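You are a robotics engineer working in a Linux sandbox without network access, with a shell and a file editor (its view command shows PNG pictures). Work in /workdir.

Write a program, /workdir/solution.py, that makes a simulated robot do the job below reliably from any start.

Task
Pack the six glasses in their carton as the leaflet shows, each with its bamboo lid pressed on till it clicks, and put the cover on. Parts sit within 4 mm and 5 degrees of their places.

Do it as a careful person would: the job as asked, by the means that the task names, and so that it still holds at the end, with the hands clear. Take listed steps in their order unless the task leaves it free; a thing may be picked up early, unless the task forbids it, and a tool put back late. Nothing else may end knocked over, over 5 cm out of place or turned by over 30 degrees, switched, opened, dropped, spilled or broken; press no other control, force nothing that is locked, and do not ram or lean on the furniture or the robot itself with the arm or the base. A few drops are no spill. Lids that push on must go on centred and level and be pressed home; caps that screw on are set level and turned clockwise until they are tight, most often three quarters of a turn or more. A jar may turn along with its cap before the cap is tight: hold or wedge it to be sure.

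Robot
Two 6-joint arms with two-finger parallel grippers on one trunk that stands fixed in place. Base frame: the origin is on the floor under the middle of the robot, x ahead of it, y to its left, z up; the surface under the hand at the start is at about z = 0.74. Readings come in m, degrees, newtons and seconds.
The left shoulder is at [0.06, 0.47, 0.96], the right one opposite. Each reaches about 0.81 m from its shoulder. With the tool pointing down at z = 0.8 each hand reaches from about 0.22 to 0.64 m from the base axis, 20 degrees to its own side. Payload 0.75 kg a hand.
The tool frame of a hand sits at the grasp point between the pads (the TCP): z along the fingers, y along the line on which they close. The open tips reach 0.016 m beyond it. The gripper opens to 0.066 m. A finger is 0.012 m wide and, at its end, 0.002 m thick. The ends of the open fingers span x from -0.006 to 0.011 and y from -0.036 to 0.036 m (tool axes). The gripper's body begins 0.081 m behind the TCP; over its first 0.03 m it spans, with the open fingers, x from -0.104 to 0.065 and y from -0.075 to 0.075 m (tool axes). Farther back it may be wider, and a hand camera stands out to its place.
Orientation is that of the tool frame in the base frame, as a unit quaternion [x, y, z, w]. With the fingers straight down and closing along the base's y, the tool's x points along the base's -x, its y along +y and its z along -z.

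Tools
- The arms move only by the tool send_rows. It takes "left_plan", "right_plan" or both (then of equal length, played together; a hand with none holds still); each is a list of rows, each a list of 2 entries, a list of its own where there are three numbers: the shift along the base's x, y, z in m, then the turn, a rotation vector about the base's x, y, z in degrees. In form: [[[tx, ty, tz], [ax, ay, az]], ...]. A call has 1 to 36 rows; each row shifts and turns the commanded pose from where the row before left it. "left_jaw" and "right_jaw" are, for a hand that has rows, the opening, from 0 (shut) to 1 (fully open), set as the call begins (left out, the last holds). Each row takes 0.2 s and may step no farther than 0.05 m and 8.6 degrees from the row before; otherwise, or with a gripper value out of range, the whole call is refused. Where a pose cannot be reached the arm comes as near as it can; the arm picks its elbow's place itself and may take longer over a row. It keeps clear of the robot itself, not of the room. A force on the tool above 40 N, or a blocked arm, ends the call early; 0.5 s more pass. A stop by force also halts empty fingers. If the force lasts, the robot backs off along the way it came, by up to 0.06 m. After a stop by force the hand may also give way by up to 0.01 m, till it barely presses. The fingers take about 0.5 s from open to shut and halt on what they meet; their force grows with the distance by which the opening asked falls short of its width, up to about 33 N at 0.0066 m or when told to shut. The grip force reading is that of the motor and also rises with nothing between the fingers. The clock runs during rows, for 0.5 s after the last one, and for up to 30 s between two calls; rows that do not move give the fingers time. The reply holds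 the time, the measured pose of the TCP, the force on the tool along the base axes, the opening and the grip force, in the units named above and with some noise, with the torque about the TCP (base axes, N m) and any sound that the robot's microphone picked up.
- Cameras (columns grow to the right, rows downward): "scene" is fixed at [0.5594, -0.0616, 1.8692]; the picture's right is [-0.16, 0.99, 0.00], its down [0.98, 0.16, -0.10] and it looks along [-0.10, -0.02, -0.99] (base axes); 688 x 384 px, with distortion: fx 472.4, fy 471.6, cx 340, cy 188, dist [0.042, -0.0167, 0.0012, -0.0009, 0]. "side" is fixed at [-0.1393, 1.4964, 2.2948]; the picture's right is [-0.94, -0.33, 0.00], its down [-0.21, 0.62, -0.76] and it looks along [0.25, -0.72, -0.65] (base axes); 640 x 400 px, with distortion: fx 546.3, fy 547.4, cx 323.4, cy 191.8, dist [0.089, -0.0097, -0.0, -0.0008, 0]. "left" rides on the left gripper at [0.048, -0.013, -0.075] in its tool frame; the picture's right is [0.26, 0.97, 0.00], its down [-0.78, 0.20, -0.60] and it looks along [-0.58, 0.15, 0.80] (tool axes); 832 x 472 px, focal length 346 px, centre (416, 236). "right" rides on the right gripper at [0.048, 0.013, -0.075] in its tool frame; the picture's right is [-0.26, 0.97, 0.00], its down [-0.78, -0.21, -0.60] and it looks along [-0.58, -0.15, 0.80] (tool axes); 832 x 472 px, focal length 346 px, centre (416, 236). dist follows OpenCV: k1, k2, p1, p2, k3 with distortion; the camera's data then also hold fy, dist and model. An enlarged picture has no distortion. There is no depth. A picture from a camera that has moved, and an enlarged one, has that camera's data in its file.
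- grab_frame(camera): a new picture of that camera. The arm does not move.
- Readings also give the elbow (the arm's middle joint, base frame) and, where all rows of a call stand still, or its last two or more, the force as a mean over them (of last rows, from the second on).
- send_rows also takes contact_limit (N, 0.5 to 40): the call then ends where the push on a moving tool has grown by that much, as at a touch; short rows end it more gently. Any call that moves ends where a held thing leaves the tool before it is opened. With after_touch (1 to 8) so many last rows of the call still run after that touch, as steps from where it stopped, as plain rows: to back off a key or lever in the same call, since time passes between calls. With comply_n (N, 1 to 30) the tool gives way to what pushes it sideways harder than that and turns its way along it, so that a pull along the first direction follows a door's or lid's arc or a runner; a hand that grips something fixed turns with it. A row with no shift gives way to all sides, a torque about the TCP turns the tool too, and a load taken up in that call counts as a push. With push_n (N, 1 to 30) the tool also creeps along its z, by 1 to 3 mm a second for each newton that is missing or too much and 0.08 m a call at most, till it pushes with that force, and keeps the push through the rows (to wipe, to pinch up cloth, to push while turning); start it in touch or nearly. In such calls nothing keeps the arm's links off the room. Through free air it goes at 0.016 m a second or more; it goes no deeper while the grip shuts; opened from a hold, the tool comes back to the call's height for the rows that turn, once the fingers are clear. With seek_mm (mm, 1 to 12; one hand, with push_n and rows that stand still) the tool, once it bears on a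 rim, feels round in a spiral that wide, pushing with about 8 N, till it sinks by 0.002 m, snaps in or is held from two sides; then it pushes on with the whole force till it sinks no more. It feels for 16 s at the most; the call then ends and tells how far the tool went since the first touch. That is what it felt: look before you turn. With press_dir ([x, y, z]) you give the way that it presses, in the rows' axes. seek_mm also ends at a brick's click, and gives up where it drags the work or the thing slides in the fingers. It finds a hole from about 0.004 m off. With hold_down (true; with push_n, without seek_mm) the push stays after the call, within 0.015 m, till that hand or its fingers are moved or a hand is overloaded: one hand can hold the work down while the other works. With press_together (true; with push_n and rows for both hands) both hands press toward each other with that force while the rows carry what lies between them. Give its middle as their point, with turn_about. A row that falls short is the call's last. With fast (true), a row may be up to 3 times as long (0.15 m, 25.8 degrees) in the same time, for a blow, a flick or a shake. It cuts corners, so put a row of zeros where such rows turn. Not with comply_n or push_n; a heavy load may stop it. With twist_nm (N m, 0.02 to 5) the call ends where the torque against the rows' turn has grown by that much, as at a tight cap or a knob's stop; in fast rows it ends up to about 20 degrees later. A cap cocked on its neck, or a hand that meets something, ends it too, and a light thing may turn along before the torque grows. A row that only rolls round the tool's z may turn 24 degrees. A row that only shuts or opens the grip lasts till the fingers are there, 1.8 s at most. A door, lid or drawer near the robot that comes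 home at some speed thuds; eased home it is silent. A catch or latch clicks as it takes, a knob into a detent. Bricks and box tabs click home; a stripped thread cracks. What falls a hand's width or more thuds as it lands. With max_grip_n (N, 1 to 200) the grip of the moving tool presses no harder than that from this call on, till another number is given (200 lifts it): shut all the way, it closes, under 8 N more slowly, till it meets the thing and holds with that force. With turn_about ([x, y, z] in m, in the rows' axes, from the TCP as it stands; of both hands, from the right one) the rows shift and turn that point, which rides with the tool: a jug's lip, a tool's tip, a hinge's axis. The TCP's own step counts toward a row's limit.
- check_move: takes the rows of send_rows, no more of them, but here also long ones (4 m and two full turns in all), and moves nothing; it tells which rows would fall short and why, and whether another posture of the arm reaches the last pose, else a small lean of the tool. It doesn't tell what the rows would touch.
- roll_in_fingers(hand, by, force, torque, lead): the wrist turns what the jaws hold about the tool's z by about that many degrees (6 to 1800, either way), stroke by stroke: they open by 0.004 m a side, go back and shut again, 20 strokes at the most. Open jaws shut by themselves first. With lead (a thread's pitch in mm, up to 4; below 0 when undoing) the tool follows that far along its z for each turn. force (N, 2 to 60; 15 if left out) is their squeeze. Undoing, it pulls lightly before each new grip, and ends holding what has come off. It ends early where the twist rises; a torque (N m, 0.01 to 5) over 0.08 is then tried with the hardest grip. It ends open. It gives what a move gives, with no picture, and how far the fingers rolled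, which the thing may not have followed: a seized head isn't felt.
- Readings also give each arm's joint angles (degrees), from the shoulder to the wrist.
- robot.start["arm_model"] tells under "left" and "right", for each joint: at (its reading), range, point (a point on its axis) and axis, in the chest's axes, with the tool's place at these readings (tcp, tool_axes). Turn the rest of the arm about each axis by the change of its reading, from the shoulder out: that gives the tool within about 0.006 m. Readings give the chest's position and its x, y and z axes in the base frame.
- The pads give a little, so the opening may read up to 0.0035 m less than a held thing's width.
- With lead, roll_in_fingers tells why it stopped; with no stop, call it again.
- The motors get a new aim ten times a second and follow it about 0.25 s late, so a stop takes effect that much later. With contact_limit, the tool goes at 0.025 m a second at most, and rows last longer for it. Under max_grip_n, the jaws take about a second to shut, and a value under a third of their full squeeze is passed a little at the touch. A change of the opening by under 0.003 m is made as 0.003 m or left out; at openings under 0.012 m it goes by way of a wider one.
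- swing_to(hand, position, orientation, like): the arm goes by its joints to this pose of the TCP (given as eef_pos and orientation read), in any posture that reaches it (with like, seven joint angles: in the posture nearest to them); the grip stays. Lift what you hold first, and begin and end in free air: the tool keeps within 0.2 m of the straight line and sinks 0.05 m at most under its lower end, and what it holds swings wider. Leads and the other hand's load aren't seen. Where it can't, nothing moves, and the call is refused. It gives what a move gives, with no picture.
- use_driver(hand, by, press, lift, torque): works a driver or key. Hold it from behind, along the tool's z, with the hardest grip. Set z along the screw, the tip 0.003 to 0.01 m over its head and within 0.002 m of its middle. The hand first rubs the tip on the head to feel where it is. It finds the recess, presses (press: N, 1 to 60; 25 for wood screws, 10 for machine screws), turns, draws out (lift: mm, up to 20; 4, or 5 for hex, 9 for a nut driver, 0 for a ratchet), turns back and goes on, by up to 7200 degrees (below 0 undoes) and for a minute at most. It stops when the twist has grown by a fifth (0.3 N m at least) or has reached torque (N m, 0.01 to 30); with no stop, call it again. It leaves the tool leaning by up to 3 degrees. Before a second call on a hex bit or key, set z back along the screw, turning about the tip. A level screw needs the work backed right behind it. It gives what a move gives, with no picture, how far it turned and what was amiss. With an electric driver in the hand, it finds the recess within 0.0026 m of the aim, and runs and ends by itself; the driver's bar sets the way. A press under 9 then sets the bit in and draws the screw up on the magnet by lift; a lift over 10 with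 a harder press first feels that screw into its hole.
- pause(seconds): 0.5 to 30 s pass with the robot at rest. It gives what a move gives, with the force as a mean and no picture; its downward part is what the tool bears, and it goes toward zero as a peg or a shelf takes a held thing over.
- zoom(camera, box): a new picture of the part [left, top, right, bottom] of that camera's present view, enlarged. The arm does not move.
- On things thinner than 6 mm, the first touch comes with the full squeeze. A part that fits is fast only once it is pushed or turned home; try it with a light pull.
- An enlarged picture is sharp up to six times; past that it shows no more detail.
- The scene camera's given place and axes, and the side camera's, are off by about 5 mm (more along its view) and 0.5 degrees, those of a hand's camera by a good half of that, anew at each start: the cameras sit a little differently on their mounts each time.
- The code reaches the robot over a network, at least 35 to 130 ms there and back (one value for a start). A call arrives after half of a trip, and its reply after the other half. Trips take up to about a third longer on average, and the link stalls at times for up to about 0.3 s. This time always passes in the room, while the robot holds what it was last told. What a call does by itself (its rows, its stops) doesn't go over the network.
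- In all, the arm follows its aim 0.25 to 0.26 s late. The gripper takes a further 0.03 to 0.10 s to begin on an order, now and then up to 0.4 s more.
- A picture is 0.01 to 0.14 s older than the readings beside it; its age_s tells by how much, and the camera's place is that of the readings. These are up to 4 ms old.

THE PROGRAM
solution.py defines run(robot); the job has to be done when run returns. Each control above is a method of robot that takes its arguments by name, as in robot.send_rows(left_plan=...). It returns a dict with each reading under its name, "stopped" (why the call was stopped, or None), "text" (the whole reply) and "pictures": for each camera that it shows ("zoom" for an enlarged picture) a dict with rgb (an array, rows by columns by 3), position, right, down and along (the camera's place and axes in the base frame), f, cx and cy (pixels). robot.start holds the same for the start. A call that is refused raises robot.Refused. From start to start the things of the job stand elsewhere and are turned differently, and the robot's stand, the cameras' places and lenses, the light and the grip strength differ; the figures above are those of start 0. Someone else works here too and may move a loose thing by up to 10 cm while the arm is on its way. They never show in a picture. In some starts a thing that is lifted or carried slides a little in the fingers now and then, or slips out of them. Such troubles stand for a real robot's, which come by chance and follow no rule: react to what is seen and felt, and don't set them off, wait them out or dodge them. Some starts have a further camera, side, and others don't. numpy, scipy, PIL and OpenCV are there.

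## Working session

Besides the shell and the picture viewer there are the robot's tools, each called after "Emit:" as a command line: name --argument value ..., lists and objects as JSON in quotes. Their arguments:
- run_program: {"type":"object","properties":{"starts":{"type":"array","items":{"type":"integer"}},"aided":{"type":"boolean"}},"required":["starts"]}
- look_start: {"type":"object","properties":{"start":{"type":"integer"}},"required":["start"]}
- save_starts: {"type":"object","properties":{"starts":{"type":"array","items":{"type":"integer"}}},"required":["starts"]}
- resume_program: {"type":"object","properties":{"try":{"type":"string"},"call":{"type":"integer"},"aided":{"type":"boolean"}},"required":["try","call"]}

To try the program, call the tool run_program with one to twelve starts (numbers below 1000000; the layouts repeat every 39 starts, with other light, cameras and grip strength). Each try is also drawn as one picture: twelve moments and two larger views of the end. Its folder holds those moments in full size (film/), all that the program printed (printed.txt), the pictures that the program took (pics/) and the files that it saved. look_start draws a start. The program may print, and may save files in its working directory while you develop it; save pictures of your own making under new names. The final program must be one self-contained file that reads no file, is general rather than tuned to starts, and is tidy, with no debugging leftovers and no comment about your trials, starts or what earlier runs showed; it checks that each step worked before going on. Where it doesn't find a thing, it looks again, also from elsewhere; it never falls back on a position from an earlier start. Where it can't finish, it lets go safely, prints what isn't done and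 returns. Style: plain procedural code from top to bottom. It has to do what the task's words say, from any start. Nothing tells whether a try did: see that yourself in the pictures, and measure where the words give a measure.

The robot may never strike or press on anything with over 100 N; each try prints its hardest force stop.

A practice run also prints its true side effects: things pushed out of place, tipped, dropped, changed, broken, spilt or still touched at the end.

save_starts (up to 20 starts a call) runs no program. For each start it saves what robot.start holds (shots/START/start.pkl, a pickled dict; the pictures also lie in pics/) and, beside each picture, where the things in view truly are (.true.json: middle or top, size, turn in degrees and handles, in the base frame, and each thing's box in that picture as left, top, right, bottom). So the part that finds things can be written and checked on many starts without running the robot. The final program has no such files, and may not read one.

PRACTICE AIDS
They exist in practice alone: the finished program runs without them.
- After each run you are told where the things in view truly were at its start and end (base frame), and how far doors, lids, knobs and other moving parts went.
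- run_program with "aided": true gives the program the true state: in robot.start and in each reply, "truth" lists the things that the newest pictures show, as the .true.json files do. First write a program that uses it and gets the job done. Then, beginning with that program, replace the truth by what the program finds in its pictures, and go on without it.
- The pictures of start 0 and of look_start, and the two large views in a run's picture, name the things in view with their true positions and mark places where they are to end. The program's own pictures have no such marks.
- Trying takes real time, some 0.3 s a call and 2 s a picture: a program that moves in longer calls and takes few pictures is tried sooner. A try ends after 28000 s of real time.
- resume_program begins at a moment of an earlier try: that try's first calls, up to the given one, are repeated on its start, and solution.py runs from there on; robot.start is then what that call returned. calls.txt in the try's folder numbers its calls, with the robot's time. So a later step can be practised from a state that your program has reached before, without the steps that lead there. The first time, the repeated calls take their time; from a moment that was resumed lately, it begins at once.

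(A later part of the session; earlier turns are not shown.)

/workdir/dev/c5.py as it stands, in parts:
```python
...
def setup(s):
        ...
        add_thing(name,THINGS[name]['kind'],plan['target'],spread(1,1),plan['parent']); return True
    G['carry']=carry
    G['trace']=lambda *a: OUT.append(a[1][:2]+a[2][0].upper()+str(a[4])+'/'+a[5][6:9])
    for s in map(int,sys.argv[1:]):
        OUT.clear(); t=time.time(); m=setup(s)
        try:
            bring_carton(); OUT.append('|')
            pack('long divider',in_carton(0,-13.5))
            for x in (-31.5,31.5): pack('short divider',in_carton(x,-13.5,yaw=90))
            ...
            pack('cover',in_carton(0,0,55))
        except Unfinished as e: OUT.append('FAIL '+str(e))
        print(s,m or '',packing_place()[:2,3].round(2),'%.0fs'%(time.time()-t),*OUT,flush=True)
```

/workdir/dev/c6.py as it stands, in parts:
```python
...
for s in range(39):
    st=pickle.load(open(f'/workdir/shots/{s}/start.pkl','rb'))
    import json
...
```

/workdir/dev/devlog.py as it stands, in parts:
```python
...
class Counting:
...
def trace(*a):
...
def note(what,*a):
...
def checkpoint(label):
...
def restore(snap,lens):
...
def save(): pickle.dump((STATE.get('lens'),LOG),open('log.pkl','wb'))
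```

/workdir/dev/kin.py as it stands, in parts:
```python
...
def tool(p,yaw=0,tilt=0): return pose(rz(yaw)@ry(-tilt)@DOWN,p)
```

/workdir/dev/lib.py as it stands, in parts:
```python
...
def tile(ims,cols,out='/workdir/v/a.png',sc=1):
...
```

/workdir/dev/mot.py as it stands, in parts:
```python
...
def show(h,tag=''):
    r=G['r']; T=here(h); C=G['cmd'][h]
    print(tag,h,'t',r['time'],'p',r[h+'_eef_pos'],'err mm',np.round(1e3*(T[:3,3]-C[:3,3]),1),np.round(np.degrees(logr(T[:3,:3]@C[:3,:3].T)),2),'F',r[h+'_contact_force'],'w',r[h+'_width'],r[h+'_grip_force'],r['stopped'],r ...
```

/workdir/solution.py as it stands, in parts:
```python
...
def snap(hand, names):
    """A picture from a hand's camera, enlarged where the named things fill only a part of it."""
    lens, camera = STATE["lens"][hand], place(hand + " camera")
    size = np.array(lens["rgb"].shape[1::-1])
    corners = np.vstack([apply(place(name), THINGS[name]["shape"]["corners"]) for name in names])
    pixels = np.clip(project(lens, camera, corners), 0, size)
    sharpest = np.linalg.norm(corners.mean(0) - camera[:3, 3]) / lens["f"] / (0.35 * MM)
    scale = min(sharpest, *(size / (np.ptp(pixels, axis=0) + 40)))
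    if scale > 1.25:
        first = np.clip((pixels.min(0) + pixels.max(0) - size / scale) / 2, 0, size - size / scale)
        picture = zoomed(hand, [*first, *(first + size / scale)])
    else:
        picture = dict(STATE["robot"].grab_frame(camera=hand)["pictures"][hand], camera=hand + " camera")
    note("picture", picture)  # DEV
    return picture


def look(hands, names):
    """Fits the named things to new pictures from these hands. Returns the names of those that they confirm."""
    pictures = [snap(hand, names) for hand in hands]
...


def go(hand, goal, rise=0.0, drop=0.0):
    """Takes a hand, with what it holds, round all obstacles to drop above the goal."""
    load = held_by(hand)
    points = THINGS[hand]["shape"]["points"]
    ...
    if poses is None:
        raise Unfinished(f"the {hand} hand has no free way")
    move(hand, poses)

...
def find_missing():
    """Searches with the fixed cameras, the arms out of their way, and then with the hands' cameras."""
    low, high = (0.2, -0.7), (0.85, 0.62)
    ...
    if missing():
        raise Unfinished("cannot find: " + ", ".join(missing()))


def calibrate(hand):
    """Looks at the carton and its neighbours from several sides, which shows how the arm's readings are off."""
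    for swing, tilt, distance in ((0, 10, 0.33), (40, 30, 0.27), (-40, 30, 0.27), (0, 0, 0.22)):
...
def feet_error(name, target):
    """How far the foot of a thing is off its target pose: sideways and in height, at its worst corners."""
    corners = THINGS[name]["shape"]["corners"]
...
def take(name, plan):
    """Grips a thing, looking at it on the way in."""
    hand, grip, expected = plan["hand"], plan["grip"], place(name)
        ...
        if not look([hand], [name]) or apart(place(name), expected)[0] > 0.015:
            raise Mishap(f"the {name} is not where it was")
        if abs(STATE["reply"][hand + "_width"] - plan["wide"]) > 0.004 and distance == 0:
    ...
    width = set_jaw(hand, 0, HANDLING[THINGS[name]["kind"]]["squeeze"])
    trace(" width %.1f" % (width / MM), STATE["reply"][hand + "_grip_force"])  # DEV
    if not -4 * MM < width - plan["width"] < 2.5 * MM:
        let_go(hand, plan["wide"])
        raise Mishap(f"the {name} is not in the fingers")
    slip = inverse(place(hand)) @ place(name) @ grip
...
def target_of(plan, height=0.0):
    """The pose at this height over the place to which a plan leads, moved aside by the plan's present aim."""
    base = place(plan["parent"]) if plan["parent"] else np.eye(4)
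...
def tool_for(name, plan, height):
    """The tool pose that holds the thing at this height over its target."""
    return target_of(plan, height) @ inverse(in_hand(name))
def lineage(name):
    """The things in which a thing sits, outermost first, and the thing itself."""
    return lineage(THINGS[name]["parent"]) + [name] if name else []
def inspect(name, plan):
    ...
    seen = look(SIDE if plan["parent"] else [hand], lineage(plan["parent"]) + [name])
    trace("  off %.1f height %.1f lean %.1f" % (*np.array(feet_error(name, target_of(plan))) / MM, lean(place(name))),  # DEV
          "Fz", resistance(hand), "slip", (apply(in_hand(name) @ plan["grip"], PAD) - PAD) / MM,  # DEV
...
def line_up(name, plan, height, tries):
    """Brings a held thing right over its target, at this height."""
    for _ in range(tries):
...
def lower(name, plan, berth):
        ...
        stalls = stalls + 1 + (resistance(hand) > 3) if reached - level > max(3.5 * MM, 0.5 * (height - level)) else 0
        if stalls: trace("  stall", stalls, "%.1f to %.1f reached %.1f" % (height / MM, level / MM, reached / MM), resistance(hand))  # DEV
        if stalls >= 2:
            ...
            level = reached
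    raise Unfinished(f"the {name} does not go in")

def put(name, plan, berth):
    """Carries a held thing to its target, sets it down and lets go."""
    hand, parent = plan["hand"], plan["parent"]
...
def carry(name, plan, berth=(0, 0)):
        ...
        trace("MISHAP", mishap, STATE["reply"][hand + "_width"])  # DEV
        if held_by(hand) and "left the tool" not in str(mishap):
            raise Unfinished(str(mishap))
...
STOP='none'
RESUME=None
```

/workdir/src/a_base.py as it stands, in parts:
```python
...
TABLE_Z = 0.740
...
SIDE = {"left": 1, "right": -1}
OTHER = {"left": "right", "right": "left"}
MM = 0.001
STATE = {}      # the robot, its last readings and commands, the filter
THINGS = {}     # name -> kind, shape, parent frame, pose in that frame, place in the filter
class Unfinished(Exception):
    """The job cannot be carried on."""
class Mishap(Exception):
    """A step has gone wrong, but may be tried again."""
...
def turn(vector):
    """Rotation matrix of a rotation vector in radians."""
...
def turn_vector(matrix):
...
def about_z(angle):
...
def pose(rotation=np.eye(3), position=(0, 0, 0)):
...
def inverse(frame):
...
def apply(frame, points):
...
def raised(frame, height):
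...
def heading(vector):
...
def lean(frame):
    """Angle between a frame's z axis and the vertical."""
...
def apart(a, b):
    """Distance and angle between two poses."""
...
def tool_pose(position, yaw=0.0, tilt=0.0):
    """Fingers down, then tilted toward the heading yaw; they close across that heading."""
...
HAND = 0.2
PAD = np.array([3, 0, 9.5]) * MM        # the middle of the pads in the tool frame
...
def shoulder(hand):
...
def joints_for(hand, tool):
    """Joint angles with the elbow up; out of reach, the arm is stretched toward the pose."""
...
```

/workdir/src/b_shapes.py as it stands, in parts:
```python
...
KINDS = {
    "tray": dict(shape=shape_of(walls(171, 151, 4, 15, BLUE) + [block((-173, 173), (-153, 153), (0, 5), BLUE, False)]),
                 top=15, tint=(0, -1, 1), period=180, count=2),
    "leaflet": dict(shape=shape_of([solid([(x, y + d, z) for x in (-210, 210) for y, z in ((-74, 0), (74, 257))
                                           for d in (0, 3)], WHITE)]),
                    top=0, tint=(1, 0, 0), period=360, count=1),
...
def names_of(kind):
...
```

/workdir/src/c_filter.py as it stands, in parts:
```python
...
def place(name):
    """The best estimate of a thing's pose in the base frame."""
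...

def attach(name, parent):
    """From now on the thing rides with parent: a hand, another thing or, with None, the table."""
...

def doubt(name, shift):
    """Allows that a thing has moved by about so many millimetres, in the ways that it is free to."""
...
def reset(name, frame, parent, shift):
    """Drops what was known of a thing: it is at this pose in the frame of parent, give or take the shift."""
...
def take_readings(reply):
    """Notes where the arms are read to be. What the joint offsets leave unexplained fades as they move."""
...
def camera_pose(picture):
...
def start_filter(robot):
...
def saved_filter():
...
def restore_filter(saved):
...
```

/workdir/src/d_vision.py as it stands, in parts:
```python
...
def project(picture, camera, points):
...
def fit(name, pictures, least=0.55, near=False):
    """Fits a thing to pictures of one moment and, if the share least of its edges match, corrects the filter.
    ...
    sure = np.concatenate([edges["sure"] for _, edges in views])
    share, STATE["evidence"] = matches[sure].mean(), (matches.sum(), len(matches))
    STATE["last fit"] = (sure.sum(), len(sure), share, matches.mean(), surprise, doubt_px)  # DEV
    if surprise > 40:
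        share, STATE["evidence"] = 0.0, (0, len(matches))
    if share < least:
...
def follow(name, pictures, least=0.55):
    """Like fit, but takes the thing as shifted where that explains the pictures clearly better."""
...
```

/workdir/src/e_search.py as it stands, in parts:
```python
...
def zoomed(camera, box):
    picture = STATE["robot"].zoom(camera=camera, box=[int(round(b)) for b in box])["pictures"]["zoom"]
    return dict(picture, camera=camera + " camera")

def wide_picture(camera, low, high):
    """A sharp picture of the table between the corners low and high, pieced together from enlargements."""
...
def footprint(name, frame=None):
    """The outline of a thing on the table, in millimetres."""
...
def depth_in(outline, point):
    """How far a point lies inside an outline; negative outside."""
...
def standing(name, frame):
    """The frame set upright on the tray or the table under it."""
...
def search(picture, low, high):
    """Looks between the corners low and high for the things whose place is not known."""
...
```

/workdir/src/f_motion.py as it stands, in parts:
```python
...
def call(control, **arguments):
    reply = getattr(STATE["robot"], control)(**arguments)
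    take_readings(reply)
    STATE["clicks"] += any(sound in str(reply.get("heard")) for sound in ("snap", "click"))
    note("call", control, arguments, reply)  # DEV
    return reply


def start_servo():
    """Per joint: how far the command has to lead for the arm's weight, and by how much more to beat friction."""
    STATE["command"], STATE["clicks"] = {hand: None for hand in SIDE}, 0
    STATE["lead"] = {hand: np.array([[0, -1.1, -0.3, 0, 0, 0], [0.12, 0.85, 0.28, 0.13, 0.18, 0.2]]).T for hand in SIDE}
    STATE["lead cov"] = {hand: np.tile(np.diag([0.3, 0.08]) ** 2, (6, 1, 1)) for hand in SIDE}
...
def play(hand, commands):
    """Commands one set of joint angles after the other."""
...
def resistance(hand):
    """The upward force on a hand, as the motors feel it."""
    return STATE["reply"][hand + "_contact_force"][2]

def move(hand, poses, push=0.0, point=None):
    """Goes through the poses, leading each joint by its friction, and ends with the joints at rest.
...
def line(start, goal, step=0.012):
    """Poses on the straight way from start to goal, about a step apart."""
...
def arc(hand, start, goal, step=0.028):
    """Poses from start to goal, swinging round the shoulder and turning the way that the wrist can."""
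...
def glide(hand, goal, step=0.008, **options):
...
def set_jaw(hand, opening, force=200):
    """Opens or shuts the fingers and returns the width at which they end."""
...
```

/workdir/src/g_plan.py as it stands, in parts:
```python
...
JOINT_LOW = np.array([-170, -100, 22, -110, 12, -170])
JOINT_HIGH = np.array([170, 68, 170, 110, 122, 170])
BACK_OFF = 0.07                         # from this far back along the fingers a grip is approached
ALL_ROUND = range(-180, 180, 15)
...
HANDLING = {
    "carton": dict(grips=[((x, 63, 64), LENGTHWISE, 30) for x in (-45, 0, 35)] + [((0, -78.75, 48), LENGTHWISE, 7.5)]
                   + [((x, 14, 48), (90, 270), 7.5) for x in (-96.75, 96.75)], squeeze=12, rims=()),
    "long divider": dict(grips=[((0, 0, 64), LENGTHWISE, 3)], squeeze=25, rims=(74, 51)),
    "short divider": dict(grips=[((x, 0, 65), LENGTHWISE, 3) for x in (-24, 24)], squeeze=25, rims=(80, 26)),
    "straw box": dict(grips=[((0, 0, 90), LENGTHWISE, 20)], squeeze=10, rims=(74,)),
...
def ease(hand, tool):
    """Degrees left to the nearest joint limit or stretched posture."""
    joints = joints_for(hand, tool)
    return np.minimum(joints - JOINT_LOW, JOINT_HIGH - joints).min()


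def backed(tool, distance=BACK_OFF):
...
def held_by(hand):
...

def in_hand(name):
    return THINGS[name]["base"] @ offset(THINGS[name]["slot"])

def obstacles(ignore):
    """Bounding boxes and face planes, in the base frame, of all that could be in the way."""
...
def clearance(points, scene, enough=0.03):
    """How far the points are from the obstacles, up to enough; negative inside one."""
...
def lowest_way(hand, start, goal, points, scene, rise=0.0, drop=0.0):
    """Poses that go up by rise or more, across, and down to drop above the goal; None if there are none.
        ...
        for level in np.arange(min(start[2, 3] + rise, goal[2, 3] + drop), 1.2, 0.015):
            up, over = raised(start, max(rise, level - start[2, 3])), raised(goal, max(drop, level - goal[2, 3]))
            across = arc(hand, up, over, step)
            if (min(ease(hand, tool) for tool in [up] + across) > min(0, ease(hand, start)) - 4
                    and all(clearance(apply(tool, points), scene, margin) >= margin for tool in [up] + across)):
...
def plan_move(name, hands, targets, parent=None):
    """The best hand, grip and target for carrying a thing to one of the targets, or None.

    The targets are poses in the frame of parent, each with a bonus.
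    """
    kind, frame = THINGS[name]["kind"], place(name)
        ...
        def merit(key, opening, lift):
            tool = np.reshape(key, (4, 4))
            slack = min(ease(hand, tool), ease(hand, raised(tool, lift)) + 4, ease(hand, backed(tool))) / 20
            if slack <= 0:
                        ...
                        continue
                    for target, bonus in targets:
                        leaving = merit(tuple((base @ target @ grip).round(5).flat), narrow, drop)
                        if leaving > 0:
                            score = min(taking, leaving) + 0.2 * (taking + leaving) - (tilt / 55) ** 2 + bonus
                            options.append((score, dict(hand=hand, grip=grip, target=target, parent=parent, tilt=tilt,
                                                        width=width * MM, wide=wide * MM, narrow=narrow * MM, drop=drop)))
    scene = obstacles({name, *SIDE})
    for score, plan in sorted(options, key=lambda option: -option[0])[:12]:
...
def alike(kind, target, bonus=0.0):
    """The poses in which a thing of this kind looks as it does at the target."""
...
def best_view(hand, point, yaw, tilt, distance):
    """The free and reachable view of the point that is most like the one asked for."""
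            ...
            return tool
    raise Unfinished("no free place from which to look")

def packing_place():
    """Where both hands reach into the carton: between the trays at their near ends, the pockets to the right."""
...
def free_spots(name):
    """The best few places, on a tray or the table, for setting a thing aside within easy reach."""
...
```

```bash
cd /workdir && cp -r src src_old2 && python3 - <<'E'
def sub(p,a,b,n=1):
    s=open(p).read(); assert s.count(a)>=1,(p,a); open(p,'w').write(s.replace(a,b))
# vision: glass share
sub('src/d_vision.py','''    share, STATE["evidence"] = matches[sure].mean(), (matches.sum(), len(matches))
''','''    share, STATE["evidence"] = matches[sure].mean(), (matches.sum(), len(matches))
    if THINGS[name]["kind"] == "glass" and (~sure).sum() >= 20:       # from the side, its outline shows best
        share = max(share, 0.5 * share + 0.6 * matches[~sure].mean())
''')
sub('src/e_search.py','STATE["robot"].zoom(camera=camera, box=[int(round(b)) for b in box])','call("zoom", camera=camera, box=[int(round(b)) for b in box])')
sub('src/e_search.py','''def wide_picture(''','''def grabbed(hand):
    picture = dict(call("grab_frame", camera=hand)["pictures"][hand], camera=hand + " camera")
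    note("picture", picture)  # DEV
    return picture


def wide_picture(''')
sub('src/f_motion.py','''    reply = getattr(STATE["robot"], control)(**arguments)
    take_readings(reply)
    STATE["clicks"] += any(sound in str(reply.get("heard")) for sound in ("snap", "click"))
    note("call", control, arguments, reply)  # DEV
    return reply
''','''    """Uses one of the robot's controls, and notes what was heard and where the arms have got to."""
    try:
        reply = getattr(STATE["robot"], control)(**arguments)
    except STATE["robot"].Refused as refusal:
        STATE["command"] = {hand: None for hand in SIDE}
        raise Mishap(str(refusal))
    STATE["clicks"] += any(sound in str(reply.get("heard")) for sound in ("snap", "click"))
    if control in ("send_rows", "swing_to"):
        take_readings(reply)
        note("call", control, arguments, reply)  # DEV
    return reply
''')
sub('src/f_motion.py','''    STATE["command"], STATE["clicks"] = {hand: None for hand in SIDE}, 0
''','''    STATE.update(command={hand: None for hand in SIDE}, clicks=0, failures=0)
''')
sub('src/g_plan.py','''    """Degrees left to the nearest joint limit or stretched posture."""
    joints = joints_for(hand, tool)
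    return np.minimum(joints - JOINT_LOW, JOINT_HIGH - joints).min()
''','''    """Degrees left to the nearest joint limit or stretched posture; a step that has failed may go a bit farther."""
    joints = joints_for(hand, tool)
    return np.minimum(joints - JOINT_LOW, JOINT_HIGH - joints).min() + 1.2 * STATE["failures"]


def pulled_in(hand, tool):
    """The pose, drawn a little toward the shoulder where the arm would be too stretched."""
    wrist = tool[:3, 3] - HAND * tool[:3, 2] - shoulder(hand)
    stretch = np.linalg.norm(wrist)
    return pose(tool[:3, :3], tool[:3, 3] - np.clip(stretch - LONGEST, 0, 0.025) * wrist / stretch)
''')
sub('src/g_plan.py','''BACK_OFF = 0.07 ''','''LONGEST = 0.602                         # from shoulder to wrist, with the elbow still a little bent
BACK_OFF = 0.07 ''')
sub('src/g_plan.py','''            up, over = raised(start, max(rise, level - start[2, 3])), raised(goal, max(drop, level - goal[2, 3]))
            across = arc(hand, up, over, step)
''','''            up, over = (pulled_in(hand, raised(end, gain)) if gain > 0 else end for end, gain in
                        ((start, max(rise, level - start[2, 3])), (goal, max(drop, level - goal[2, 3]))))
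            across = arc(hand, up, over, step)
            across[:-1] = [pulled_in(hand, tool) for tool in across[:-1]]
''')
sub('src/g_plan.py','ease(hand, raised(tool, lift)) + 4, ease','ease(hand, pulled_in(hand, raised(tool, lift))) + 4, ease')
sub('src/g_plan.py','''                    for target, bonus in targets:
''','''                    whim = 0.2 * STATE["failures"] * STATE["random"].random()
                    for target, bonus in targets:
''')
sub('src/g_plan.py','''(tilt / 55) ** 2 + bonus
                            options.append((score, dict(hand=hand, grip=grip, target=target, parent=parent, tilt=tilt,
                                                        width=width * MM, wide=wide * MM, narrow=narrow * MM, drop=drop)))''','''(tilt / 55) ** 2 + bonus
                            options.append((score + whim, dict(
                                hand=hand, grip=grip, tilt=tilt, width=width * MM, wide=wide * MM, narrow=narrow * MM,
                                parent=parent, target=target, drop=drop, aim=np.zeros(2))))''')
sub('src/g_plan.py','''    The targets are poses in the frame of parent, each with a bonus.
''','''    The targets are poses in the frame of parent, each with a bonus. After failures, other grips get their turn.
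''')
sub('src/g_plan.py','raise Unfinished("no free','raise Mishap("no free')
sub('src/g_plan.py','def in_hand(name):\n','def local_pose(name):\n    """The pose of a thing in the hand that holds it or the thing that it sits in."""\n')
s=open('src/c_filter.py').read(); a=s.index('def attach'); b=s.index('def doubt'); open('src/c_filter.py','w').write(s[:a]+s[b:])
E
sed -i 's/in_hand(/local_pose(/g' dev/*.py
cat > src/h_steps.py <<'E'
# ---------------------------------------------------------------- looking

def snap(hand, names):
    """A picture from a hand's camera, enlarged where the named things fill only a part of it."""
    lens, camera = STATE["lens"][hand], place(hand + " camera")
    size = np.array(lens["rgb"].shape[1::-1])
    corners = np.vstack([apply(place(name), THINGS[name]["shape"]["corners"]) for name in names])
    pixels = np.clip(project(lens, camera, corners), 0, size)
    sharpest = np.linalg.norm(corners.mean(0) - camera[:3, 3]) / lens["f"] / (0.35 * MM)
    scale = min(sharpest, *(size / (np.ptp(pixels, axis=0) + 40)))
    if scale < 1.25:
        return grabbed(hand)
    first = np.clip((pixels.min(0) + pixels.max(0) - size / scale) / 2, 0, size - size / scale)
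    picture = zoomed(hand, [*first, *(first + size / scale)])
    note("picture", picture)  # DEV
    return picture


def look(hands, names):
    """Fits the named things to new pictures from these hands. Returns the names of those that they confirm."""
    pictures = [snap(hand, names) for hand in hands]
    shares = [follow(name, pictures) for name in names]
    trace(" look", *hands, *["%s:%s" % (n, "-" if s is None else "%.2f" % s) for n, s in zip(names, shares)])  # DEV
    return [name for name, share in zip(names, shares) if share and share >= 0.55]


def go(hand, goal, rise=0.0, drop=0.0):
    """Takes a hand, with what it holds, round all obstacles to drop above the goal."""
    load = held_by(hand)
    points = THINGS[hand]["shape"]["points"]
    if load:
        points = np.vstack([points, apply(local_pose(load), THINGS[load]["shape"]["points"])])
    poses = lowest_way(hand, place(hand), goal, points, obstacles({hand, load}), rise, drop)
    if poses is None:
        raise Mishap(f"the {hand} hand has no free way")
    move(hand, poses)


def park(hand):
    rest = tool_pose([0.22, 0.72 * SIDE[hand], 1.08])
    if apart(place(hand), rest)[0] > 0.05:
        go(hand, rest, rise=np.clip(0.96 - place(hand)[2, 3], 0, 0.1))


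def watch(hand, target):
    """Sets a hand's camera to look at a place in the carton from the side of its own shoulder."""
    point = np.r_[0.6 * target[:2, 3] + 0.4 * place("carton")[:2, 3], TABLE_Z + 0.1]
    view = best_view(hand, point, heading(point - shoulder(hand)), 25, 0.35)
    if STATE["reply"][hand + "_width"] < 0.06:
        set_jaw(hand, 0.066)
    if apart(view, place(hand))[0] > 0.025:
        go(hand, view)


def missing():
    return [name for kind in KINDS for name in names_of(kind) if not THINGS[name]["known"] and kind != "leaflet"]


def find_missing():
    """Searches with the fixed cameras, the arms out of their way, and then with the hands' cameras."""
    low, high = (0.2, -0.7), (0.85, 0.62)
    for hand in SIDE:
        park(hand)
    for camera in ("scene", "side"):
        if missing() and camera in STATE["lens"]:
            search(wide_picture(camera, low, high), low, high)
    for x, y in ((0.4, 0.35), (0.4, 0.05), (0.62, 0.3), (0.3, 0.55)):
        for hand in SIDE:
            if missing() and held_by(hand) is None:
                point = np.array([x, y * SIDE[hand], 0.8])
                go(hand, best_view(hand, point, heading(point - shoulder(hand)), 0, 0.35))
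                search(grabbed(hand), point[:2] - 0.2, point[:2] + 0.2)
                park(hand)
    if missing():
        raise Mishap("cannot find: " + ", ".join(missing()))


def check_things():
    """Makes sure that the loose things still stand where they did, and finds those that do not."""
    if not missing():
        loose = [name for kind in HANDLING for name in names_of(kind) if THINGS[name]["parent"] is None]
        outlines = np.vstack([footprint(name)[:, 0] * MM for name in loose])
        picture, before = wide_picture("scene", outlines.min(0), outlines.max(0)), saved_filter()
        shares = []  # DEV
        for name in loose:
            doubt(name, 1.5)
            share = fit(name, [picture])
            restore_filter(before)
            THINGS[name]["known"] = share is None or share > 0.4
            shares.append("%s:%s" % (name[:2] + name[-1], "-" if share is None else "%.0f" % (100 * share)))  # DEV
        trace("check", *shares, "MISSING" * bool(missing()))  # DEV
    if missing():
        find_missing()


def calibrate(hand):
    """Looks at the carton and its neighbours from several sides, which shows how the arm's readings are off."""
    confirmed = 0
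    for swing, tilt, distance in ((0, 10, 0.33), (40, 30, 0.27), (-40, 30, 0.27), (0, 0, 0.22)):
        point = apply(place("carton"), (0, 0, 0.06))
        go(hand, best_view(hand, point, heading(point - shoulder(hand)) + swing, tilt, distance))
        picture = grabbed(hand)
        shares = [fit(name, [picture]) for name in (hand, "carton", "cover", "long divider", *names_of("lid"))]
        trace("calibrate", hand, *["-" if s is None else "%.2f" % s for s in shares])  # DEV
        confirmed += (shares[1] or 0) >= 0.55
    park(hand)
    if confirmed < 3:
        raise Mishap(f"the {hand} hand does not see the carton where it should be")


# ---------------------------------------------------------------- taking and putting

def feet_error(name, target):
    """How far the foot of a thing is off its target pose: sideways and in height, at its worst corners."""
    corners = THINGS[name]["shape"]["corners"]
    feet = corners[corners[:, 2] < 2.5 * MM]
    error = apply(place(name), feet) - apply(target, feet)
    return np.linalg.norm(error[:, :2], axis=1).max(), error[:, 2].max()


def holds(plan):
    """Whether the fingers stand as far apart as the planned grip should keep them."""
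    width = STATE["reply"][plan["hand"] + "_width"]
    return max(plan["width"] - 4.5 * MM, 0.7 * MM) < width < plan["width"] + 2.5 * MM


def take(name, plan):
    """Grips a thing, looking at it on the way in."""
    hand, grip, expected = plan["hand"], plan["grip"], place(name)
    set_jaw(hand, 0.066)
    go(hand, backed(expected @ grip))
    for distance in (0.036, 0):
        if not look([hand], [name]) or apart(place(name), expected)[0] > 0.015:
            THINGS[name]["known"] = THINGS[name]["parent"] is not None
            raise Mishap(f"the {name} is not where it was")
        if abs(STATE["reply"][hand + "_width"] - plan["wide"]) > 0.004 and distance == 0:
            set_jaw(hand, plan["wide"])
        for _ in range(4):
            glide(hand, backed(place(name) @ grip, distance))
            error = (inverse(backed(place(name) @ grip, distance)) @ place(hand))[:3, 3]
            if np.abs(error / (1.5, 1.2, 1.8)).max() < MM:
                break
    trace(" at grip", ((inverse(place(name) @ grip) @ place(hand))[:3, 3] / MM).round(1))  # DEV
    set_jaw(hand, 0, HANDLING[THINGS[name]["kind"]]["squeeze"])
    trace(" width %.1f" % (STATE["reply"][hand + "_width"] / MM), STATE["reply"][hand + "_grip_force"])  # DEV
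    if not holds(plan):
        let_go(hand, plan["wide"])
        raise Mishap(f"the {name} is not in the fingers")
    slip = inverse(place(hand)) @ place(name) @ grip
    reset(name, pose(turn(turn_vector(slip[:3, :3]) * [0, 1, 0]), slip[:3, 3] * [1, 0, 1]) @ inverse(grip), hand, 1)
    STATE["clicks"] = 0


def let_go(hand, opening):
    """Stops pressing, opens the fingers no wider than there is room for, and draws them back."""
    play(hand, [STATE["joints"][hand] + STATE["lead"][hand][:, 0]])
    set_jaw(hand, opening)
    glide(hand, backed(place(hand), 0.06))
    set_jaw(hand, 0.066)


def target_of(plan, height=0.0):
    """The pose at this height over the place to which a plan leads, moved aside by the plan's present aim."""
    base = place(plan["parent"]) if plan["parent"] else np.eye(4)
    return raised(base @ pose(position=(*plan["aim"], 0)) @ plan["target"], height)


def tool_for(name, plan, height):
    """The tool pose that holds the thing at this height over its target."""
    return target_of(plan, height) @ inverse(local_pose(name))


def lineage(name):
    """The things in which a thing sits, outermost first, and the thing itself."""
    return lineage(THINGS[name]["parent"]) + [name] if name else []


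def inspect(name, plan):
    """Looks at a held thing and, with both hands' cameras, at what it goes into. Returns whether it was seen."""
    doubt(name, 0.2)
    seen = look(SIDE if plan["parent"] else [plan["hand"]], lineage(plan["parent"]) + [name])
    trace("  off %.1f height %.1f lean %.1f" % (*np.array(feet_error(name, target_of(plan))) / MM, lean(place(name))),  # DEV
          "Fz", resistance(plan["hand"]), "slip", (apply(local_pose(name) @ plan["grip"], PAD) - PAD) / MM,  # DEV
          np.degrees(turn_vector((local_pose(name) @ plan["grip"])[:3, :3])))  # DEV
    if not holds(plan):
        raise Mishap(f"the {name} has left the tool")
    if plan["parent"] and "carton" not in seen:
        raise Mishap("the carton is not where it was")
    return name in seen


def line_up(name, plan, height, tries):
    """Brings a held thing right over its target, at this height."""
    for _ in range(tries):
        glide(plan["hand"], tool_for(name, plan, height), 0.005)
        if feet_error(name, target_of(plan))[0] < MM:
            inspect(name, plan)
            if feet_error(name, target_of(plan))[0] < 1.2 * MM:
                return


def lower(name, plan):
    """Lowers a held thing in short steps past every rim; a glass passes the first with a berth to the dividers.

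    Where the thing is held up, it is lifted off, lined up again and tried a little to the side.
    """
    hand, kind = plan["hand"], THINGS[name]["kind"]
    stops = [(rim + 4) * MM for rim in HANDLING[kind]["rims"]]
    berth = 1.5 * np.sign(plan["target"][:2, 3]) * (kind == "glass")
    sidesteps = [(0, 0), (0, 0), (1, 1), (-1, -1), (1, -1), (-1, 1), (2, 0), (-2, 0), (0, 2), (0, -2)]
    level, stalls = stops[0], 0
    for _ in range(60):
        plan["aim"] = (1.2 * np.array(sidesteps[0]) + berth * (level >= stops[0])) * MM
        if level in stops:
            line_up(name, plan, level, 6 if level == stops[0] else 3)
        height = feet_error(name, target_of(plan))[1]
        if height < 7 * MM:
            plan["aim"] = np.zeros(2)
            return
        passing = any(abs(height - stop) < 5 * MM for stop in stops) or level in stops
        ahead = [stop for stop in stops if stop < min(level, height - 2 * MM)]
        level = max(height - (9 if passing or stalls else 14) * MM, 3 * MM, *ahead)
        glide(hand, tool_for(name, plan, level), 0.004)
        if passing:
            inspect(name, plan)
        reached = feet_error(name, target_of(plan))[1]
        stalls = stalls + 1 + (resistance(hand) > 3) if reached - level > max(3.5 * MM, 0.5 * (height - level)) else 0
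        if stalls: trace("  stall", stalls, "%.1f to %.1f reached %.1f" % (height / MM, level / MM, reached / MM), resistance(hand))  # DEV
        if stalls >= 2:
            sidesteps.pop(0)
            if not sidesteps:
                break
            level, stalls = min([stop for stop in stops if stop > reached + MM], default=stops[0]), 0
            glide(hand, raised(place(hand), max(level - reached, 0) + 2 * MM), 0.005)
            doubt(name, 1)
            inspect(name, plan)
        elif stalls:
            level = reached
    raise Mishap(f"the {name} does not go in")


def put(name, plan):
    """Carries a held thing to its target, sets it down and lets go."""
    hand, parent = plan["hand"], plan["parent"]
    plan["aim"] = np.zeros(2)
    glide(hand, pulled_in(hand, raised(place(hand), 0.035)))
    look([hand], [name])
    go(hand, tool_for(name, plan, 0), drop=plan["drop"])
    if not inspect(name, plan) and parent:
        raise Mishap(f"the {name} cannot be made out in the fingers")
    if parent:
        lower(name, plan)
    else:
        glide(hand, tool_for(name, plan, 5 * MM))
    for force in (1.5, 4, 8) if parent else (1.5, 3):
        glide(hand, tool_for(name, plan, 0), 0.004, push=force, point=place(name)[:3, 3])
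        trace("  push", force, np.array(feet_error(name, target_of(plan))) / MM, resistance(hand))  # DEV
        inspect(name, plan)
        if feet_error(name, target_of(plan))[1] < 2.5 * MM:
            break
    if parent and feet_error(name, target_of(plan))[1] > 4 * MM:
        raise Mishap(f"the {name} does not go all the way down")
    if parent:
        reset(name, inverse(place(parent)) @ place(name), parent, 1.5)
    else:
        reset(name, standing(name, place(name)), None, 2)
    let_go(hand, plan["narrow"])
    confirm(name, plan)


def confirm(name, plan):
    """Looks at a thing that has been let go; if need be, once more from elsewhere."""
    hands = SIDE if plan["parent"] else [plan["hand"]]
    if name not in look(hands, lineage(name)):
        point = apply(place(name), (0, 0, KINDS[THINGS[name]["kind"]]["top"] * MM))
        go(plan["hand"], best_view(plan["hand"], point, heading(point - shoulder(plan["hand"])), 0, 0.22))
        if name not in look([plan["hand"]], lineage(name)):
            THINGS[name].update(parent=None, known=False)
            raise Mishap(f"the {name} is not where it was let go")
    trace("placed", name, "off %.1f height %.1f lean %.1f" % (*np.array(feet_error(name, target_of(plan))) / MM, lean(place(name))))  # DEV


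def lose(name, plan):
    """Frees the hand after a thing has slipped out. Over its target, it may have fallen into place."""
    over_target = feet_error(name, target_of(plan))[0] < 0.01
    THINGS[name].update(parent=None, known=False)
    let_go(plan["hand"], plan["narrow"])
    if over_target:
        reset(name, plan["target"], plan["parent"], 2)
        confirm(name, plan)


def carry(name, plan):
    """Makes a planned move. A thing that will not go to its target is put back where it was."""
    hand = plan["hand"]
    back = dict(plan, parent=THINGS[name]["parent"], target=local_pose(name), drop=max(plan["drop"], 0.04))
    if plan["parent"]:
        watch(OTHER[hand], target_of(plan))
    else:
        park(OTHER[hand])
    take(name, plan)
    for attempt, goal in enumerate((plan, plan, plan, back, back)):
        try:
            if attempt in (1, 2):
                park(hand)
                park(OTHER[hand])
                check_things()
                doubt(name, 3)
                if plan["parent"]:
                    watch(OTHER[hand], target_of(plan))
            put(name, goal)
            if goal is plan:
                return
            raise Mishap(f"the {name} had to be put back")
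        except Mishap as mishap:
            trace("MISHAP in carry", mishap, STATE["reply"][hand + "_width"])  # DEV
            if held_by(hand) and ("left the tool" in str(mishap) or not holds(plan)):
                lose(name, goal)
            if held_by(hand) is None:
                raise
    raise Unfinished(f"the {name} can be neither put in its place nor put back")


def press_home(lid, plan):
    """Presses on the middle of a lid with the fingertips, harder each time, until it has clicked."""
    hand, top = plan["hand"], apply(place(lid), (0, 0, KINDS["lid"]["top"] * MM))
    rotation = (target_of(plan) @ plan["grip"])[:3, :3]
    touch = pose(rotation, top - rotation @ np.array([8 if plan["tilt"] else 3, 0, 15.5]) * MM)
    set_jaw(hand, 0.02)
    go(hand, touch, drop=0.025)
    glide(hand, raised(touch, 0.005))
    for force in (13, 21, 28, 34):
        glide(hand, touch, 0.004, push=force, point=top)
        trace("  press", force, ((inverse(touch) @ place(hand))[:3, 3] / MM).round(1), STATE["reply"][hand + "_contact_force"])  # DEV
        if STATE["clicks"]:
            break
    glide(hand, raised(touch, 0.04))
    if not STATE["clicks"]:
        raise Mishap(f"the {lid} has not clicked")


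def set_down(hand):
    """Lowers what a hand still holds until something bears it, and lets go."""
    for _ in range(40):
        if resistance(hand) > 3:
            break
        glide(hand, raised(place(hand), -0.01))
    THINGS[held_by(hand)].update(parent=None, known=False)
    let_go(hand, 0.066)


E
cat > src/i_job.py <<'E'
# ---------------------------------------------------------------- the job

def in_carton(x, y, z=4, yaw=0):
    return pose(about_z(yaw), np.array([x, y, z]) * MM)


CELLS = [(-63, 18), (0, 18), (0, -45), (-63, -45), (63, 18), (63, -45)]
ON_GLASS = pose(position=(0, 0, 0.103))

# the leaflet's steps; a lid goes on the glass that stands at its place
PACKING = ([("long divider", in_carton(0, -13.5))]
           + [("short divider", in_carton(x, -13.5, yaw=90)) for x in (-31.5, 31.5)]
           + [("straw box", in_carton(-14.5, 63)), ("brush tube", in_carton(80, 63))]
           + [(kind, in_carton(x, y)) for kind in ("glass", "lid") for x, y in CELLS]
           + [("cover", in_carton(0, 0, 55))])


def set_aside(name):
    """Moves a thing to a free spot within easy reach."""
    targets = [option for rank, spot in enumerate(free_spots(name))
               for option in alike(THINGS[name]["kind"], spot, -0.04 * rank)[::2]]
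    plan = plan_move(name, SIDE, targets)
    if plan is None:
        raise Mishap(f"the {name} cannot be moved")
    carry(name, plan)


def bring_carton():
    """Clears the packing place and moves the carton there, in several goes where one grip will not do."""
    for _ in range(4):
        goal, now = packing_place(), place("carton")
        distance, angle = apart(now, goal)
        if distance < 0.012 and angle < 8:
            return
        for name in names_of("glass") + names_of("lid"):
            if depth_in(footprint("carton", goal), place(name)[:2, 3]) > -0.06:
                set_aside(name)
        scene, targets = obstacles({"carton", "room", *SIDE}), []
        for share in (0, 0.5):
            for spin in range(-180, 180, 45):
                target = pose(about_z(spin) @ goal[:3, :3], goal[:3, 3] + share * (now[:3, 3] - goal[:3, 3]))
                gain = (distance - apart(target, goal)[0]) / 0.05 + (angle - abs(spin)) / 45
                if clearance(apply(target, THINGS["carton"]["shape"]["points"]), scene, 0.008) >= 0.008 and gain > 0:
                    targets.append((target, gain + 2 * (share == spin == 0)))
        plan = plan_move("carton", SIDE, targets)
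        if plan is None:
            break
        carry("carton", plan)
    raise Mishap("the carton cannot be brought within reach of both hands")


def thing_at(kind, target, parent):
    """The thing of this kind that has been put at or near the target in the frame of parent, or None."""
    return next((name for name in names_of(kind) if THINGS[name]["parent"] == parent
                 and np.linalg.norm((local_pose(name) - target)[:2, 3]) < 0.025), None)


def seated(name, target):
    """Whether a thing is down in its place and upright."""
    error = (local_pose(name) - target)[:3, 3]
    return np.linalg.norm(error[:2]) < 5.5 * MM and error[2] < 4 * MM and lean(local_pose(name)) < 6


def plan_packing(kind, target, parent):
    """The thing to take for a place, the nearest first, and the plan for it, if there is one."""
    misplaced = thing_at(kind, target, parent)
    loose = [name for name in names_of(kind) if THINGS[name]["parent"] is None]
    for name in [misplaced] if misplaced else sorted(loose, key=lambda name: place(name)[0, 3]):
        plan = plan_move(name, SIDE, alike(kind, target), parent)
        if plan and plan["tilt"] <= 30:
            break
    return name, plan


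def pack(kind, target):
    """Puts a thing of this kind in its place, unless one sits there already; a lid is then pressed home."""
    parent, plan = "carton", None
    if kind == "lid":
        parent, target = thing_at("glass", target, "carton"), ON_GLASS
    name = thing_at(kind, target, parent)
    if not (name and seated(name, target)):
        name, plan = plan_packing(kind, target, parent)
        if kind in ("glass", "lid", "cover") and not (plan and plan["tilt"] <= 30):
            set_aside(name)
            name, plan = plan_packing(kind, target, parent)
        if plan is None:
            raise Mishap(f"no grip takes the {name} to its place")
        carry(name, plan)
        if not seated(name, target):
            raise Mishap(f"the {name} does not sit right")
    if kind == "lid":
        plan = plan or plan_move(name, SIDE, alike(kind, target), parent)
        if plan is None:
            raise Mishap(f"no hand reaches the {name} to press it")
        press_home(name, plan)


def persist(step, *arguments):
    """Does a step, with a fresh look at the table before each of its few tries."""
    for failures in range(6):
        STATE["failures"] = failures
        try:
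            check_things()
            return step(*arguments)
        except Mishap as mishap:
            trace("MISHAP", mishap)  # DEV
            trouble = str(mishap)
    raise Unfinished(trouble)


def clear_hands():
    for hand in SIDE:
        try:
            if held_by(hand):
                set_down(hand)
            park(hand)
        except Mishap as mishap:
            print(f"The {hand} hand is not out of the way: {mishap}")


def run(robot):
    start_filter(robot)
    start_servo()
    to_do = list(PACKING)
    try:
        for hand in SIDE:
            persist(calibrate, hand)
        persist(bring_carton)
        while to_do:
            persist(pack, *to_do[0])
            to_do.pop(0)
        print("All is packed, the lids have clicked and the cover is on.")
    except Unfinished as trouble:
        print(f"Stopped: {trouble}. Not in place:", ", ".join(kind for kind, _ in to_do))
    clear_hands()


E
cat > dev/m1.py <<'E'
def run(robot):
    robot=Counting(robot)
    steps=[('calibrate',lambda:[persist(calibrate,h) for h in SIDE]),('carton',lambda:persist(bring_carton))]
    labels=['long','short0','short1','straw','tube']+[f'{k}{i}' for k in('glass','lid') for i in range(6)]+['cover']
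    steps+=[(l,lambda p=p:persist(pack,*p)) for l,p in zip(labels,PACKING)]+[('park',lambda:0)]
    if RESUME:
        n,snap_,lens=pickle.load(open(f'/workdir/runs/{RESUME[0]}/ck_{RESUME[1]}.pkl','rb')); robot.n=n; STATE['robot']=robot; restore(snap_,lens)
        steps=steps[[l for l,_ in steps].index(RESUME[1]):]
    else:
        start_filter(robot); start_servo()
    try:
        try:
            for label,step in steps:
                checkpoint(label)
                if label==STOP: return
                step()
            print('DONE')
        except Unfinished as e: print('UNFINISHED',label,e); trace('UNFINISHED',e)
        clear_hands()
    finally: save(); print('cpu %.0f'%time.process_time(),'calls',robot.n)
E
python3 - <<'E'
p='/workdir/dev/c5.py'; s=open(p).read()
a=s.index("            pack('long divider'"); b=s.index("        except Unfinished")
s=s[:a]+"            for p in PACKING: persist(pack,*p)\n"+s[b:]
s=s.replace("bring_carton(); OUT","persist(bring_carton); OUT").replace("m=setup(s)","m=setup(s); start_servo()").replace("    G['carry']=carry","    G['carry']=carry; G['check_things']=lambda:0")
s=s.replace("OUT.append(a[1][:2]+a[2][0].upper()+str(a[4])+'/'+a[5][6:9])","OUT.append(a[1][:2]+a[2][0].upper()+str(a[4])+'/'+a[5][6:9] if a[0]=='plan' else str(a))")
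open(p,'w').write(s)
E
./mk.sh none && cd dev && (python3 c5.py 0 32 11 19 9 25 > /tmp/a.txt & python3 c5.py 28 7 15 5 29 1 > /tmp/b.txt; wait; cat /tmp/a.txt /tmp/b.txt)
```

```text
0  [ 0.35 -0.08] 4s caR0/6.5 | loR0/1.8 shR0/1.7 shR10/1.7 stR0/1.8 brR0/1.8 glL30/0.7 glL30/0.7 glL10/1.1 glL10/0.6 glL30/0.7 glL50/-0. glL50/-0. glL10/1.3 liR10/0.6 liL20/0.5 liL10/0.7 liL20/0.5 liL10/0.6 liL0/0.7 coR0/1.8
32  [ 0.35 -0.01] 4s caR20/8.6 | loR10/1.7 shR10/1.7 shR10/1.7 stR0/1.7 brR0/1.8 glL20/0.9 glL30/0.7 glL0/1.3 glL0/1.3 glL20/0.7 glL50/-0. glL50/-0. glL10/1.3 liL10/0.7 liL10/0.7 liL0/0.7 liL0/0.7 liL0/0.8 liL0/0.8 coR10/1.7
11  [0.4  0.01] 4s caL0/6.9 | loR20/1.1 shR20/1.4 shR10/1.7 stR0/1.7 brR0/1.8 glL20/0.9 glL30/0.7 glL0/1.3 glL10/0.7 glL20/0.7 glL50/-0. glL50/-0. glL10/1.3 liL20/0.5 liL10/0.7 liL0/0.7 liL10/0.7 liL0/0.8 liL0/0.8 coR30/1.4
19  [ 0.35 -0.07] 4s caR0/6.9 | loR0/1.7 shR10/1.7 shR10/1.8 stR0/1.8 brR0/1.8 glL30/0.7 glL30/0.7 glL10/1.1 glL10/0.6 glL20/0.7 glL50/-0. glL50/-0. glL10/1.3 liR10/0.4 liL20/0.5 liL10/0.7 liL10/0.7 liL10/0.7 liL0/0.8 coR0/1.8
9  [ 0.36 -0.  ] 4s liL10/1.4 caR20/7.7 | loR10/1.6 shR10/1.7 shR10/1.7 stR0/1.7 brR0/1.8 glL20/0.9 glL30/0.7 glL0/1.3 glL10/1.2 glL30/0.2 glL40/0.2 glL40/0.7 glL10/1.3 liL10/0.7 liL0/0.7 liL0/0.7 liL0/0.7 liL0/0.8 liL0/0.8 coR10/1.7
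25  [ 0.35 -0.03] 5s liL20/0.8 caR0/8.2 | loR0/1.7 shR10/1.7 shR10/1.8 stR0/1.8 brR0/1.8 glL20/0.9 glL30/0.7 glL0/1.2 glL10/0.7 glR40/0.5 glL50/-0. glL50/0.0 glL20/0.7 glR40/0.2 glL50/-0. glL10/1.3 liL20/0.5 liL10/0.7 liL0/0.7 liL10/0.7 liL0/0.7 liL20/0.5 coR0/1.8
28  [0.36 0.01] 4s glL10/1.8 caR20/6.6 | loR20/1.5 shR10/1.7 shR10/1.7 stR0/1.7 brR0/1.8 glL10/1.1 glL30/0.6 glL0/1.3 glL0/1.3 glL20/0.7 glL30/0.5 liL10/0.7 liL0/0.7 liL10/0.7 liL0/0.7 liL0/0.8 liL0/0.8 coR20/1.6
7  [0.35 0.01] 3s caR0/6.8 | loR20/1.6 shR10/1.7 shR10/1.7 stR0/1.7 brR0/1.8 glL10/1.1 glL30/0.6 glL0/1.3 glL0/1.3 glL20/0.7 glL20/1.2 liL10/0.7 liL0/0.7 liL10/0.7 liL0/0.7 liL0/0.8 liL0/0.8 coR20/1.6
15  [ 0.4  -0.06] 4s caR10/9.0 | loR0/1.7 shR10/1.7 shR10/1.7 stR0/1.7 brR0/1.8 glL40/0.6 glL40/0.6 glL40/0.6 glL30/0.3 glL30/0.6 glL10/1.1 glL20/0.4 glL20/0.7 glL50/-0. glL50/-0. glL10/1.3 liL30/0.3 liL20/0.5 liL10/0.7 liL20/0.5 liL20/0.5 liL0/0.7 coR0/1.7
5  [ 0.41 -0.08] 7s liL20/1.1 caR10/9.1 | loR0/1.7 shR10/1.7 shR10/1.8 stR0/1.7 brR0/1.8 glL40/0.4 glL40/0.4 glL40/0.4 glL40/0.3 glL40/0.3 glL50/-0. ('MISHAP', Mishap('the glass 5 cannot be moved')) glL40/0.7 glL40/0.7 glL40/0.6 glL40/0.5 glL40/0.4 glL50/-0. ('MISHAP', Mishap('the glass 5 cannot be moved')) glL40/0.8 glL40/0.7 glL40/0.9 glL40/0.9 glL40/0.8 glL50/0.0 ('MISHAP', Mishap('the glass 5 cannot be moved')) glL40/1.2 glL40/0.9 glL40/1.1 glL40/1.0 glL40/1.0 glL50/-0. ('MISHAP', Mishap('the glass 5 cannot be moved')) glL40/1.3 glL40/1.3 glL40/1.1 glL40/1.3 glL40/1.1 glL50/-0. ('MISHAP', Mishap('the glass 5 cannot be moved')) glL40/1.5 glL40/1.3 glL40/1.5 glL40/1.4 glL40/0.9 glL50/0.3 ('MISHAP', Mishap('the glass 5 cannot be moved')) FAIL the glass 5 cannot be moved
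29  [ 0.4  -0.04] 3s caR0/9.3 | loR10/1.7 shR10/1.7 shR10/1.7 stR0/1.7 brR0/1.8 glL30/0.6 glL30/0.7 glL10/1.1 glL20/0.3 glL20/0.7 glL50/-0. glL50/-0. glL10/1.3 liL30/0.3 liL20/0.5 liL10/0.7 liL10/0.6 liL10/0.7 liL0/0.8 coR10/1.7
1  [ 0.36 -0.05] 3s caR0/8.3 | loR0/1.7 shR10/1.7 shR10/1.8 stR0/1.8 brR0/1.8 glL30/0.7 glL30/0.7 glL0/1.3 glL10/0.7 glL20/0.7 glL20/1.2 liL20/0.5 liL10/0.6 liL0/0.7 liL10/0.7 liL10/0.7 liL0/0.8 coR0/1.8
```

```bash
cd /workdir/dev && cat > e2.py <<'E'
from lib import *
ims=[]
for s in (5,15,11,0,7,25):
    st=pickle.load(open(f'/workdir/shots/{s}/start.pkl','rb')); p=st['pictures']['scene']; im=cv2.resize(p['rgb'][:,:,::-1],None,fx=1.5,fy=1.5)
    for x in (0.2,0.3,0.4):
        px=project(p,camera_pose(p),[(x,-0.5,0.74),(x,0.5,0.74)])*1.5; cv2.line(im,tuple(px[0].astype(int)),tuple(px[1].astype(int)),(0,255,255),1)
    px=project(p,camera_pose(p),[(0.2,0,0.74),(0.8,0,0.74)])*1.5; cv2.line(im,tuple(px[0].astype(int)),tuple(px[1].astype(int)),(0,255,255),1)
    c=int(px[:,0].mean()); im=np.ascontiguousarray(im[:,max(0,c-360):max(0,c-360)+720]); cv2.putText(im,str(s),(5,22),0,0.7,(0,255,255),2); ims.append(im)
tile(ims,2,sc=0.85)
E
python3 e2.py
```

```text
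(no output)
```

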